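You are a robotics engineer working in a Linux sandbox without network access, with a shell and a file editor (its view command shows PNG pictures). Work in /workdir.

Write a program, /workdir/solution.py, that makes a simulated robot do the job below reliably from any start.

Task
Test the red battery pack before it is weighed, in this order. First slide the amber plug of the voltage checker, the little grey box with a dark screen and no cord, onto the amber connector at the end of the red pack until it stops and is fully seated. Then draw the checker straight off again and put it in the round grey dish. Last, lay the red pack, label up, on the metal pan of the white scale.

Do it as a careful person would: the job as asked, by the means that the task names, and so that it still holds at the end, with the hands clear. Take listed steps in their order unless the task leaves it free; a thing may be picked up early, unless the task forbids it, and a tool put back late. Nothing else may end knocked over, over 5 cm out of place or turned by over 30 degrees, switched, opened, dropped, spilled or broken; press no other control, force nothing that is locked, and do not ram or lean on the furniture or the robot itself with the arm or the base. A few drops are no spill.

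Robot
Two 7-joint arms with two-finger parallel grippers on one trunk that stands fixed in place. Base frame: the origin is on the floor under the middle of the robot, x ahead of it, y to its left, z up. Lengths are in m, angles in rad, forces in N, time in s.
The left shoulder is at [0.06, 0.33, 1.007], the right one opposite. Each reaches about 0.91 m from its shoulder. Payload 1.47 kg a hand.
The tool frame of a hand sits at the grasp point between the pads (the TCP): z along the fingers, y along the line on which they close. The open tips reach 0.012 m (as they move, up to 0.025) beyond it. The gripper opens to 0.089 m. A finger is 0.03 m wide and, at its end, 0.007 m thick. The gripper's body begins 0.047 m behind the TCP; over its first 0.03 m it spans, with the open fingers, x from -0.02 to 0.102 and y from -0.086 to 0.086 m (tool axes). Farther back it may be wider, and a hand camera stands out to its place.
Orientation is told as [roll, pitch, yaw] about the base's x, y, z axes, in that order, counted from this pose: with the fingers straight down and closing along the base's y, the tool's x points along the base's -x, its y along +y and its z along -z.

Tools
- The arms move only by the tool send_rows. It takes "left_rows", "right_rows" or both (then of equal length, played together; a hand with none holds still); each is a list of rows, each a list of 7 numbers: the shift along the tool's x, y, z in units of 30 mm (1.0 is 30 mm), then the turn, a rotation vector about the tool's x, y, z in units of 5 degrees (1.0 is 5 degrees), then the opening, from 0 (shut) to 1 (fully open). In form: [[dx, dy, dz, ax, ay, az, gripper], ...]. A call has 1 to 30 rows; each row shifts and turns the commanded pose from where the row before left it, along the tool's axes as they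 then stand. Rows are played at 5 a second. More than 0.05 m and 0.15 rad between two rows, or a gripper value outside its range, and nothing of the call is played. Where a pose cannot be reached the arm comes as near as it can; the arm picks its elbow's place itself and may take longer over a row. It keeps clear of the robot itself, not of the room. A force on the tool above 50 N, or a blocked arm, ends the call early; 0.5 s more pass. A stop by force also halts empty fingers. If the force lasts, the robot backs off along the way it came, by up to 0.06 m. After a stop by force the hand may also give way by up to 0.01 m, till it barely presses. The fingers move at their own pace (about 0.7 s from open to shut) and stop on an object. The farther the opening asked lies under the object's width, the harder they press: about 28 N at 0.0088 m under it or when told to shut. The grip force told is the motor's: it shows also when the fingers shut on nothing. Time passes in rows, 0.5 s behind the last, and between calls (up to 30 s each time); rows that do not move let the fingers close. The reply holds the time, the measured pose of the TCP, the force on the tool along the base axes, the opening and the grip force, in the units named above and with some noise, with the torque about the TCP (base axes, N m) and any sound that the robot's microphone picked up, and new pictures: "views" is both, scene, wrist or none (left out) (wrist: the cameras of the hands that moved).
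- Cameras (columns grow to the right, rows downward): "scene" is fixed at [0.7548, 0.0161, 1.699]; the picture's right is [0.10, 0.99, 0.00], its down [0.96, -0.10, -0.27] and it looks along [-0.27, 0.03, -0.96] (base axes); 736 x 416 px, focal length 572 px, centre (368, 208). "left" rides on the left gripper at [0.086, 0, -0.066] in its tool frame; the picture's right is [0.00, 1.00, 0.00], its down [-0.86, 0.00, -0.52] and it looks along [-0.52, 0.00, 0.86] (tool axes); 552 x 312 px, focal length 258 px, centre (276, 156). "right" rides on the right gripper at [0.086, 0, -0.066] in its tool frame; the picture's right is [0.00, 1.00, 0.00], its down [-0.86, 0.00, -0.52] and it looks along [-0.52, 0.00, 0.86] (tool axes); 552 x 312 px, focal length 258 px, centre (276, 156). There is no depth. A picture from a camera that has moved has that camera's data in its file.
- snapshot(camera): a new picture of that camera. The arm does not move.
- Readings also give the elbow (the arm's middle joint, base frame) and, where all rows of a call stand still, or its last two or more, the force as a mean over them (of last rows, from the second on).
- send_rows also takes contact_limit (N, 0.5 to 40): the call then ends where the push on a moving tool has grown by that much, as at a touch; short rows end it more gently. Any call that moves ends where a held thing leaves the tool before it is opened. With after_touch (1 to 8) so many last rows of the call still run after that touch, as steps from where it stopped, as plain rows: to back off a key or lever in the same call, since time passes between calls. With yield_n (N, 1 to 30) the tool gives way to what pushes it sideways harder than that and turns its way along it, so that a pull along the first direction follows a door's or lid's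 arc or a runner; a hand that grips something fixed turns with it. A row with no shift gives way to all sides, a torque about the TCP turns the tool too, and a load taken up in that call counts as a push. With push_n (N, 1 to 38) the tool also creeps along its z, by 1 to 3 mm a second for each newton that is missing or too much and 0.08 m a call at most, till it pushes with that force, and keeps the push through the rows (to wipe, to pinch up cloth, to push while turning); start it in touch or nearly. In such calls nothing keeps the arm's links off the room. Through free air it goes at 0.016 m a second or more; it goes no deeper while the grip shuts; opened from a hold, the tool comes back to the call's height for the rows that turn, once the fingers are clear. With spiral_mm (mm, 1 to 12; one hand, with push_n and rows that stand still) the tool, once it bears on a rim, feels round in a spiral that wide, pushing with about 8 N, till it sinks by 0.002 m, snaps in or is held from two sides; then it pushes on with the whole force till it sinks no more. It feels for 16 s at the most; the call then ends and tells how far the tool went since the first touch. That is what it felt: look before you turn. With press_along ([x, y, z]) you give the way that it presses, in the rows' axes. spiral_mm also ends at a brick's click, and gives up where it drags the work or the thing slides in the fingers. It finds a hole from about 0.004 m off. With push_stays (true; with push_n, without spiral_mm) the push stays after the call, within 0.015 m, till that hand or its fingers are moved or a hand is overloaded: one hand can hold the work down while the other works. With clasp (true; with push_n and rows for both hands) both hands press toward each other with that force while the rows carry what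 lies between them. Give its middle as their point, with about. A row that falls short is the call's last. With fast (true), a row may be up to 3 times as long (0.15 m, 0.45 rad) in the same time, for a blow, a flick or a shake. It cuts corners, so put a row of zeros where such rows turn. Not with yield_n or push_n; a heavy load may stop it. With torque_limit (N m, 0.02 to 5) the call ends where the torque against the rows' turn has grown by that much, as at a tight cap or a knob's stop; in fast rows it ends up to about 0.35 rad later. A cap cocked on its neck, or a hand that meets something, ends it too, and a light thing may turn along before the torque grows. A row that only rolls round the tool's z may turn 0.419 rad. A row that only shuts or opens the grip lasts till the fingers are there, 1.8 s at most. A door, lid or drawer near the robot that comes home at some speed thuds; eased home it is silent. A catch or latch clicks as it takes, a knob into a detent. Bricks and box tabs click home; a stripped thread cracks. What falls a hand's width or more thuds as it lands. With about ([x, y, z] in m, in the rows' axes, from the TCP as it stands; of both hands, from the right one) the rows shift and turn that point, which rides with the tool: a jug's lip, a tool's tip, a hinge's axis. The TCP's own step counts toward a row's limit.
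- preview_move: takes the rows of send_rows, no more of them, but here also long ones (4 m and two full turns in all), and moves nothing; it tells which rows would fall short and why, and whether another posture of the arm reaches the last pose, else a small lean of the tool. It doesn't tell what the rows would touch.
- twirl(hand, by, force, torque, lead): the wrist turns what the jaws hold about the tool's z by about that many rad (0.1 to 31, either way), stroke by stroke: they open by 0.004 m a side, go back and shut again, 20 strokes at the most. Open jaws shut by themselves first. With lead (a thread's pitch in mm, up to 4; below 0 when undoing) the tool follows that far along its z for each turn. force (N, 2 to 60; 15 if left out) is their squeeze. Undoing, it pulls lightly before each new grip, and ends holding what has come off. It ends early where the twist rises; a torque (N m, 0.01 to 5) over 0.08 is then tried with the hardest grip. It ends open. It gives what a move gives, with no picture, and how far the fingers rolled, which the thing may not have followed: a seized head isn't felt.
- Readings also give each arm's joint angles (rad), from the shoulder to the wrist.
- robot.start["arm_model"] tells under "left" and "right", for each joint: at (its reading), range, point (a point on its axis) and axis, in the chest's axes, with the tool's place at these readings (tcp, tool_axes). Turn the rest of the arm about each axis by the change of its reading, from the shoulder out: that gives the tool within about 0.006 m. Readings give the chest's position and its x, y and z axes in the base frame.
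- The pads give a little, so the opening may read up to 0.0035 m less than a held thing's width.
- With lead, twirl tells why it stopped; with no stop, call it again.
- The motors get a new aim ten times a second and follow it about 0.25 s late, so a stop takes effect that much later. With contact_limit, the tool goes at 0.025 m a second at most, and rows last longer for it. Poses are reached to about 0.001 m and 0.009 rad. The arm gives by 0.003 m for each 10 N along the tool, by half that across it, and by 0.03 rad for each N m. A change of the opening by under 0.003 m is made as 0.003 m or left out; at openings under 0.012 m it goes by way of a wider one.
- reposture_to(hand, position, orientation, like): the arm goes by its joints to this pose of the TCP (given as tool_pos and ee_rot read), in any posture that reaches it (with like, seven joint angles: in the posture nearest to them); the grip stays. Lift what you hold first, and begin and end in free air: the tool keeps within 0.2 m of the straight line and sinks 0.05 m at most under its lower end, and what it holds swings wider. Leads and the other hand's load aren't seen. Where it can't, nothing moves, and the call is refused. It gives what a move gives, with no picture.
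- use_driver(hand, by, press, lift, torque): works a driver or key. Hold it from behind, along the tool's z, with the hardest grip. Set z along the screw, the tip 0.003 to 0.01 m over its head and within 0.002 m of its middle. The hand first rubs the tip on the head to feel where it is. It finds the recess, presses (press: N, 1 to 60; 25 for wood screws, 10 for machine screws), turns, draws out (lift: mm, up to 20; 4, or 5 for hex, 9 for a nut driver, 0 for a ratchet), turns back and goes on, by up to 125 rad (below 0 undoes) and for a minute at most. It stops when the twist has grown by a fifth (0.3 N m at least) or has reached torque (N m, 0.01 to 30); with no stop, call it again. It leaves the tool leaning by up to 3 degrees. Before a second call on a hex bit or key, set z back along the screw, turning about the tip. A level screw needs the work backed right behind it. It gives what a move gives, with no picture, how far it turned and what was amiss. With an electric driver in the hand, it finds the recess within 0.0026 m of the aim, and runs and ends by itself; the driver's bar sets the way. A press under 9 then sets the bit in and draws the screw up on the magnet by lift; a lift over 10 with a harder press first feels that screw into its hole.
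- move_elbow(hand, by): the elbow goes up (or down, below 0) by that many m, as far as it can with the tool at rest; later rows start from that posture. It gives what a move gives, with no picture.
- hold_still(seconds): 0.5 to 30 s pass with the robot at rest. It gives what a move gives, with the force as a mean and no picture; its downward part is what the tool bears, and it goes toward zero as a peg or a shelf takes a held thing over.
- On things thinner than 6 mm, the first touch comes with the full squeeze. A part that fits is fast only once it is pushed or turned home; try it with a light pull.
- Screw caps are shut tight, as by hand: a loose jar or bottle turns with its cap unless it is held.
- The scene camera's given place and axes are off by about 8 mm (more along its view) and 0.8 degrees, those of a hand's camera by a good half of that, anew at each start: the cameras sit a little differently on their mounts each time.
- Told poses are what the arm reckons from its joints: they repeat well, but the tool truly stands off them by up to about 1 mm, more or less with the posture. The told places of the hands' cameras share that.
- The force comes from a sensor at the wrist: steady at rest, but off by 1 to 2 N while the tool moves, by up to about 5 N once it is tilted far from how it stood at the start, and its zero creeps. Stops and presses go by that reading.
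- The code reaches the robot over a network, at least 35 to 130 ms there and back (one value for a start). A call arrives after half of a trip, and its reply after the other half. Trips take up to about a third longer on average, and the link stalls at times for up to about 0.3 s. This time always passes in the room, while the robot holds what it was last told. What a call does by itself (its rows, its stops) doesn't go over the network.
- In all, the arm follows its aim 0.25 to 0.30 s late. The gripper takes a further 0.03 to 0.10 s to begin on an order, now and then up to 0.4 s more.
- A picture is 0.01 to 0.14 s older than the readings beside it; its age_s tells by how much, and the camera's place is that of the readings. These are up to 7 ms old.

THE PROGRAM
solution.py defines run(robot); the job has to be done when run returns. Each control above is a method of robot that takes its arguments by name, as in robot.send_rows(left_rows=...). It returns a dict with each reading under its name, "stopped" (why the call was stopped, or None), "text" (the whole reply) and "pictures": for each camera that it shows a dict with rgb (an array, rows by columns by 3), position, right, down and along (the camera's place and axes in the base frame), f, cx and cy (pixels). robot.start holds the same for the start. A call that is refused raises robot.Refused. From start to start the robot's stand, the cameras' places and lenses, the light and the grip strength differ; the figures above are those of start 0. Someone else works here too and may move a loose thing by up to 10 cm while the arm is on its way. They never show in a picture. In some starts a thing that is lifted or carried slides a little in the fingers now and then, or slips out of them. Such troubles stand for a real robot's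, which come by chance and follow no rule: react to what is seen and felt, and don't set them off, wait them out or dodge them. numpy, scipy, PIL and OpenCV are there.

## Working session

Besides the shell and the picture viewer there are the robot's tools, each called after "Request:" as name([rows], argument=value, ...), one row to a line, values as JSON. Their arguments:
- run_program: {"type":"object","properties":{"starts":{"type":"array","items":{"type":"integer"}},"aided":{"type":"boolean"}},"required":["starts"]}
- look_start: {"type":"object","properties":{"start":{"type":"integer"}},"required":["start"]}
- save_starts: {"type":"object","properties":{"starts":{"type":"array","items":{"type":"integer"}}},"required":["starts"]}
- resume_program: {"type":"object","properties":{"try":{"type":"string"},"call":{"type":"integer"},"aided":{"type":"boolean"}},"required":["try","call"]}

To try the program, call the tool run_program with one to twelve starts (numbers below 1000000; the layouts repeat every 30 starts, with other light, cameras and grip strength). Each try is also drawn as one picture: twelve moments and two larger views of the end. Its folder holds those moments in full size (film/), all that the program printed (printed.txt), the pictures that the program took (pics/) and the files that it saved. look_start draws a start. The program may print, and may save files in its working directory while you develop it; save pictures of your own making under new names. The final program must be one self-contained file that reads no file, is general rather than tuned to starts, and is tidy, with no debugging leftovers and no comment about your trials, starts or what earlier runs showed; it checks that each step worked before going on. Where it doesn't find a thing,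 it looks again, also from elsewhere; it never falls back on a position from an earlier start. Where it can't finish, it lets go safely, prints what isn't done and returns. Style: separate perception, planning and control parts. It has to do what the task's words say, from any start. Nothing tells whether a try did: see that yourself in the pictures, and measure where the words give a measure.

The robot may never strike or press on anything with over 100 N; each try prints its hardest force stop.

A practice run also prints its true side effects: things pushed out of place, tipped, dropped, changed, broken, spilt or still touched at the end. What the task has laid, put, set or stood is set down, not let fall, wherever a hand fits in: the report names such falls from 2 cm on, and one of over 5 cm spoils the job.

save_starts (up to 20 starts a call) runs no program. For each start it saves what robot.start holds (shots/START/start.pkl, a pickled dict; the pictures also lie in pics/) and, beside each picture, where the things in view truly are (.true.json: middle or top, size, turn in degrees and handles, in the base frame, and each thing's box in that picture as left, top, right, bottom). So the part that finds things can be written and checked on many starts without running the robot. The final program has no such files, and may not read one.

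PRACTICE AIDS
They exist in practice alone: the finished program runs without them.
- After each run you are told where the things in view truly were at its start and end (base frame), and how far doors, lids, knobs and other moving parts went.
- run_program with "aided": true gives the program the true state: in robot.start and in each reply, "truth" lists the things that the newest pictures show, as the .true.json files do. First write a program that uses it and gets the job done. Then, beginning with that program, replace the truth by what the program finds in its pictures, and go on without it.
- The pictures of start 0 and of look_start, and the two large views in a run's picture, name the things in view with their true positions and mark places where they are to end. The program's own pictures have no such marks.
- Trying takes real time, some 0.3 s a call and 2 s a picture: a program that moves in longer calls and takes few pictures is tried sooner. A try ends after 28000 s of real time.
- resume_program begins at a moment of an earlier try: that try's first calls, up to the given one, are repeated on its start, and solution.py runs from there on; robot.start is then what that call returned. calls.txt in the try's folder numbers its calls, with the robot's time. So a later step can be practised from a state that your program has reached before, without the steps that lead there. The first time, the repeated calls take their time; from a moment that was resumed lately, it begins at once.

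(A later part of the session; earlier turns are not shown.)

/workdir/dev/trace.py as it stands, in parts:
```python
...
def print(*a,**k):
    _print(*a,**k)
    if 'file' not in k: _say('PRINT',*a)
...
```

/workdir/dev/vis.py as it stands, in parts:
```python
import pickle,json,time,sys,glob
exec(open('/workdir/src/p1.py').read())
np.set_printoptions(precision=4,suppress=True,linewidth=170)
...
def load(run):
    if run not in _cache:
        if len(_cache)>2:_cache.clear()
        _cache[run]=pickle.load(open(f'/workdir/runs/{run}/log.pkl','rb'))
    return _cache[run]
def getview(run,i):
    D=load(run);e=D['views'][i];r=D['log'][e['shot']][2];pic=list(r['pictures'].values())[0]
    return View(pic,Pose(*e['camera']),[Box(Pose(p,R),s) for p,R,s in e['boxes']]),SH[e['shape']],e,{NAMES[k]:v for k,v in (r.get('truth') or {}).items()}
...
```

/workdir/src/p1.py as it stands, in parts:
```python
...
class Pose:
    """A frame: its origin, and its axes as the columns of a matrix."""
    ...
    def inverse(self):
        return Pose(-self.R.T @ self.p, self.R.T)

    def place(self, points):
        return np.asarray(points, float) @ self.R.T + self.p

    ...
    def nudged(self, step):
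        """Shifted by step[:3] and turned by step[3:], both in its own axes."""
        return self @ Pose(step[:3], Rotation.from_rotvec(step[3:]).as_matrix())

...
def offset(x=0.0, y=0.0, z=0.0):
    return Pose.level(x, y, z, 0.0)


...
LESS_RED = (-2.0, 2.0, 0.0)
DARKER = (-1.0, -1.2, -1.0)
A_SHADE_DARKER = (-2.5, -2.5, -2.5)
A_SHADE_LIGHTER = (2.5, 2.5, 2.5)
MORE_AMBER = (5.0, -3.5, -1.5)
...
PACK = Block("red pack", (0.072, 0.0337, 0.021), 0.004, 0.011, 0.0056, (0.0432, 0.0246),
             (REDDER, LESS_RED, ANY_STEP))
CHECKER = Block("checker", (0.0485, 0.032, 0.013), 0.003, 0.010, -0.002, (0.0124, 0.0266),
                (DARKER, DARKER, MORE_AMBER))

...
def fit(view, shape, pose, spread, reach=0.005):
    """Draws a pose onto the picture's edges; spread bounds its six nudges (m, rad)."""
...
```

```bash
cd /workdir; python - <<'EOF'
import re
s=open('src/p1.py').read()
s=s.replace("""DARKER = (-1.0, -1.2, -1.0)
""","""DARKER = (-1.0, -1.2, -1.0)
DARKER_AND_REDDER = (3.0, -3.8, -0.2)
""").replace("(DARKER, DARKER, MORE_AMBER))","(DARKER, DARKER_AND_REDDER, MORE_AMBER))")
open('src/p1.py','w').write(s)
EOF
cat > dev/t11.py <<'EOF'
exec(open('/workdir/dev/vis.py').read())
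SP=eval(sys.argv[1]); PEN=float(sys.argv[2])
def sit(view,shape,gripped):
    seen=[fit(view,shape,gripped.nudged(np.array([0,0,-drop,0,pitch,0])),SP,reach=0.002) for drop in np.arange(0,0.015,0.002) for pitch in(0,-0.15,0.15)]
    def val(s):
        d=gripped.inverse()@s.pose
        return s.score-PEN*abs(d.R[2,0])-10*PEN*abs(d.p[0])
    return max(seen,key=val)
def meas(g,s):
    d=g.inverse()@s.pose; return np.array([d.p[0]*1e3,d.p[2]*1e3,np.degrees(np.arcsin(-d.R[2,0]))])
res={PACK:[],CHECKER:[]}
t0=time.time();n=0
for run in [f'013_start{s}' for s in(0,2,4,5,6,7)]:
    D=load(run); ref={}
    for i,e in enumerate(D['views']):
        if e['tag']=='grasp' or e['tag'].startswith('follow'):
            v,sh,e,T=getview(run,i)
            if sh not in T: continue
            tc=v.camera.inverse().place(T[sh]['centre'])
            if e['tag']=='grasp':
                g=Pose(*e['start']); s=fit(v,sh,g,SP,reach=0.002); ref[sh]=(v.camera.inverse()@g,tc,v.camera.inverse()@s.pose)
                if np.abs(meas(g,s)).max()>1.5: print(run,i,'grasp',sh.name,np.round(meas(g,s),1),round(s.score,2))
                continue
            g=v.camera@ref[sh][2]; true=g.R.T@v.camera.R@(tc-ref[sh][1])*1e3
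            for up in(0,0.005):
                g2=g@offset(z=up); s=sit(v,sh,g2); m=meas(g2,s); n+=1
                err=m[1]+up*1e3-true[2]; res[sh].append((m[0],err,m[2],s.score))
                if abs(err)>1.3 or abs(m[2])>2.5 or abs(true[2])>2: print(run,i,sh.name,up,np.round(m,1),'true',np.round(true,1),round(s.score,2))
for sh,r in res.items(): r=np.array(r); print(sh.name,len(r),r.mean(0),r.std(0),r.min(0),r.max(0))
print((time.time()-t0)/n)
EOF
python dev/t11.py "(0.0002,0.0005,0.002,1e-5,0.01,0.005)" 0.3
```

```text
013_start0 9 checker 0 [-0.2 -3.6 -1.5] true [-1.4  0.3 -3.4] 0.74
013_start0 9 checker 0.005 [-0.2 -8.7 -1.5] true [-1.4  0.3 -3.4] 0.74
013_start0 23 red pack 0 [ -0.5 -12.2  -0.6] true [ -2.7  -0.3 -10.6] 0.72
013_start0 23 red pack 0.005 [ -0.5 -16.8  -1.1] true [ -2.7  -0.3 -10.6] 0.64
013_start0 99 red pack 0 [0.3 1.7 1.4] true [-0.3  0.6  0.2] 0.87
013_start0 99 red pack 0.005 [ 0.3 -3.3  1.5] true [-0.3  0.6  0.2] 0.86
013_start6 13 red pack 0 [ 0.  -5.2  0. ] true [ 0.  -0.2 -4.6] 0.78
013_start6 13 red pack 0.005 [  0.  -10.2   0. ] true [ 0.  -0.2 -4.6] 0.78
013_start6 43 checker 0 [ 0.  -2.3 -0.9] true [-0.9 -0.7 -2.8] 0.8
013_start6 43 checker 0.005 [ 0.  -7.3 -0.9] true [-0.9 -0.7 -2.8] 0.8
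013_start6 45 checker 0 [-0.  -2.3 -0.9] true [-0.2 -0.9 -2.7] 0.72
013_start6 45 checker 0.005 [-0.  -7.3 -0.9] true [-0.2 -0.9 -2.7] 0.72
red pack 36 [-0.0146 -0.1863  0.0476  0.7662] [0.1732 0.8165 0.5661 0.044 ] [-0.5489 -1.6623 -1.1499  0.6402] [0.3007 1.4907 1.4614 0.8653]
checker 128 [-0.0025  0.4816 -0.1352  0.7417] [0.0673 0.4938 0.294  0.08  ] [-0.2263 -1.214  -1.5475  0.5448] [0.2233 1.2391 0.4125 0.903 ]
0.15280894535343822
```

```bash
cd /workdir; cat > dev/mover.py <<'EOF'
exec(open('/workdir/dev/vis.py').read())
import os
for run in sys.argv[1:]:
    run=os.path.basename(run.rstrip('/'))
    if not os.path.exists(f'/workdir/runs/{run}/log.pkl'): continue
    D=load(run); st=D['start']; last={}; held=set()
    for i,(n,k,r) in enumerate(D['log']):
        if 'left_tool_pos' in r:
            st=r
            for h,name in(('left','voltage checker'),('right','red battery pack')):
                if 0.027<st[h+'_gripper_width']<0.0365: last.pop(name,None); held.add(name)
                else: held.discard(name)
        if n=='snapshot' and r.get('truth'):
            for name,t in r['truth'].items():
                if name in held: continue
                c=np.array(t['centre'])
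                if name in last and np.linalg.norm(c-last[name][0])>0.0025: print(run,f"#{last[name][2]}-{i} t{st['t']:.0f}",name,last[name][0],np.round((c-last[name][0])*1e3),last[name][1],t['yaw'],t['tilt'])
                last[name]=(c,t['yaw'],i)
EOF
python dev/mover.py runs/012* runs/013*; grep -v " sq " runs/013_start7/trace.txt | cut -c1-190 | awk '$1>255' | grep -v "bench 0" | tail -42
```

```text
012_start1 #35-43 t63 red battery pack [ 0.711 -0.1    0.76 ] [-70. -20.   0.] -90.0 -93.0 90
012_start1 #43-46 t66 red battery pack [ 0.641 -0.12   0.76 ] [-11.  -3.   0.] -93.0 -94.0 90
013_start0 #50-54 t77 voltage checker [0.61  0.055 0.756] [-60.  16.   0.] 180.0 -177.0 90
013_start2 #19-23 t34 voltage checker [0.621 0.12  0.756] [-72. -55.   0.] -90.0 -92.0 90
013_start7 #57-59 t86 voltage checker [0.612 0.037 0.756] [-61. -52.   0.] 180.0 180.0 90
013_start7 #231-238 t318 grey parts dish [0.59 0.17 0.76] [-1.  7.  0.] -90.0 -90.0 0
 264.4     v50 grasp checker n1 s0.58 sh0.79 (610.9 51.3 756.8 h-90.7 p3.4 r-0.0) d (-11.8 -0.3 6.8 h-0.0 p3.4 r-0.0) err [-0.1 11.3  6.5] tilt90 yaw179.0
 264.4 # 190 line_up
 267.1     v51 follow False checker n43 s0.54 sh0.70 (622.1 29.9 752.1 h-93.4 p-0.3 r-0.1) d (9.1 0.6 -2.2 h-0.3 p-3.7 r0.0) err [-0.1 -2.1 -0.9] tilt90 yaw177.0
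 268.8     v52 lineup red pack n1 s0.72 sh0.57 (616.0 -66.7 750.0 h86.7 p0.0 r-0.0) d (2.7 0.3 -0.0 h-0.1 p0.0 r-0.0) err [-0.7  1.8  0. ] tilt90 yaw177.0
 268.8     v53 follow False checker n43 s0.50 sh0.70 (621.5 24.0 753.3 h-93.1 p-1.0 r-0.0) d (9.3 0.8 -2.2 h-0.1 p-4.4 r0.0) err [ 0.2 -2.  -0.6] tilt90 yaw177.0
 270.2     v54 lineup red pack n1 s0.67 sh0.51 (615.9 -67.9 750.0 h86.6 p0.0 r-0.0) d (-1.2 -0.0 -0.0 h-0.0 p0.0 r-0.0) err [-0.7  0.6  0. ] tilt90 yaw177.0
 270.2     v55 follow False checker n43 s0.49 sh0.79 (623.0 37.5 761.4 h-93.5 p3.6 r0.0) d (-0.3 -0.0 0.1 h0.0 p0.3 r0.0) err [ 0.7 12.5  7.1] tilt90 yaw176.0
 272.1     v56 lineup red pack n1 s0.68 sh0.50 (616.2 -67.3 750.0 h86.6 p0.0 r-0.0) d (0.6 -0.3 -0.0 h-0.1 p0.0 r-0.0) err [-0.4  1.2  0. ] tilt90 yaw177.0
 282.0   # 209 send_rows stopped:  heard: snap
 291.0 PRINT Plug pressed home: snap True, screen glow 0.26
 291.0 # 220 draw_off
 294.4   # 223 send_rows stopped:  heard: pop
 296.7     v57 follow False checker n43 s0.61 sh0.70 (621.5 33.1 753.1 h-93.5 p-0.9 r-0.0) d (3.6 0.6 -2.9 h0.1 p7.1 r-0.0) err [ 0.2 -1.9 -0.8] tilt90 yaw177.0
 296.7     v58 follow False red pack n43 s0.75 sh0.73 (616.0 -67.1 748.3 h87.1 p-2.0 r-0.0) d (3.9 0.1 6.0 h0.4 p-11.5 r-0.1) err [-0.7  2.4 -1.5] tilt90 yaw177.0
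 296.7 # 226 deliver checker dish
 296.7 # 226 carry checker (591.4 173.8 752.0 h-93.5 p0.0 r0.0)
 301.3     v59 follow True checker n43 s0.75 sh0.73 (591.9 176.9 782.4 h-93.9 p2.1 r-0.0) d (-1.1 0.9 -4.4 h-0.4 p-1.3 r-0.0) err [0.6 3.  2.2] tilt90 yaw177.0
 301.3     v60 confirm True dish n1 s0.57 sh0.65 (590.3 170.0 750.0 h-0.0 p0.0 r0.0) d (-0.9 -0.5 -0.0 h-0.0 p0.0 r0.0) err [0.3 0.  0. ] tilt0 yaw-90.0
 301.3 # 229 carry checker (590.5 173.3 752.0 h-93.9 p0.0 r0.0)
 303.9     v61 follow False checker n43 s0.75 sh0.70 (590.5 181.3 784.3 h-93.6 p1.1 r-0.0) d (-5.0 -0.5 3.3 h0.3 p9.3 r0.0) err [ 0.2 -1.7 -0.8] tilt89 yaw177.0
 303.9     v62 confirm True dish n1 s0.59 sh0.61 (590.2 170.2 750.0 h-0.0 p0.0 r0.0) d (-0.1 0.2 -0.0 h0.0 p0.0 r0.0) err [0.2 0.2 0. ] tilt0 yaw-90.0
 303.9 # 232 set_down checker 0.7520267541851178
 308.9   # 233 send_rows stopped: stopped in row 19 (left hand): the force on the tool changed by as much as was asked; the commanded pose now lies on the row's line, as far along as t heard
 312.8 # 236 locate dish [0.5902 0.1702 0.75  ]
 317.6     v63 confirm True dish n6 s0.70 sh1.00 (590.1 177.8 750.0 h-0.0 p-0.0 r0.0) d (0.0 -0.0 0.0 h-0.0 p-0.0 r0.0) err [1.1 0.8 0. ] tilt0 yaw-90.0
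 317.6 # 239 locate checker [0.5901 0.1778 0.75  ]
 319.1     v64 confirm True checker n21 s0.73 sh1.00 (592.1 183.0 752.0 h-93.3 p-0.0 r-0.0) d (-0.0 -0.0 0.0 h0.1 p-0.0 r-0.0) err [1.8 0.  0. ] tilt90 yaw177.0
 321.6 # 243 deliver red pack scale
 321.6 # 243 carry red pack (663.1 -315.6 780.0 h86.9 p0.0 r0.0)
 326.5     v65 follow True red pack n43 s0.81 sh0.71 (661.9 -316.7 790.3 h87.1 p-0.2 r-0.0) d (-16.9 -0.2 5.5 h0.3 p13.2 r0.0) err [ 0.2 -1.2  0.4] tilt90 yaw177.0
 326.5     v66 confirm True scale n1 s0.83 sh0.88 (664.1 -309.6 750.0 h0.7 p-0.0 r-0.0) d (0.8 0.5 -0.0 h1.0 p-0.0 r-0.0) err [0.1 0.1 0. ] tilt0 yaw-90.0
 326.5 # 246 carry red pack (663.9 -315.1 780.0 h87.4 p0.0 r0.0)
 329.1     v67 follow False red pack n43 s0.83 sh0.73 (664.7 -311.7 788.1 h87.4 p-1.8 r-0.2) d (0.6 -0.1 -0.3 h0.2 p-0.2 r-0.0) err [-0.1 -0.3  1.3] tilt88 yaw177.0
 329.1     v68 confirm True scale n1 s0.83 sh0.89 (664.3 -309.5 750.0 h0.5 p-0.0 r-0.0) d (0.2 0.2 -0.0 h-0.2 p-0.0 r-0.0) err [0.3 0.3 0. ] tilt0 yaw-90.0
 329.1 # 249 set_down red pack 0.7800267541851178
 331.4   # 250 send_rows stopped: stopped in row 6 (right hand): the force on the tool changed by as much as was asked; the commanded pose now lies on the row's line, as far along as t heard
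 335.6 # 253 locate scale [ 0.6643 -0.3095  0.75  ]
 340.7     v69 confirm True scale n11 s0.80 sh1.00 (663.7 -310.0 750.0 h-0.3 p0.0 r0.0) d (0.8 -0.2 0.0 h-0.1 p0.0 r0.0) err [-0.3  0.1  0. ] tilt0 yaw-90.0
 340.7 # 256 locate red pack [ 0.6637 -0.31    0.75  ]
 342.2     v70 confirm True red pack n21 s0.86 sh1.00 (664.4 -311.8 780.0 h87.2 p0.0 r-0.0) d (-0.2 0.0 -0.0 h-0.0 p0.0 r-0.0) err [-0.4 -0.3  0. ] tilt90 yaw177.0
 344.6 PRINT Done: the pack is tested and on the pan, and the checker is in the dish.
 344.6 END
```

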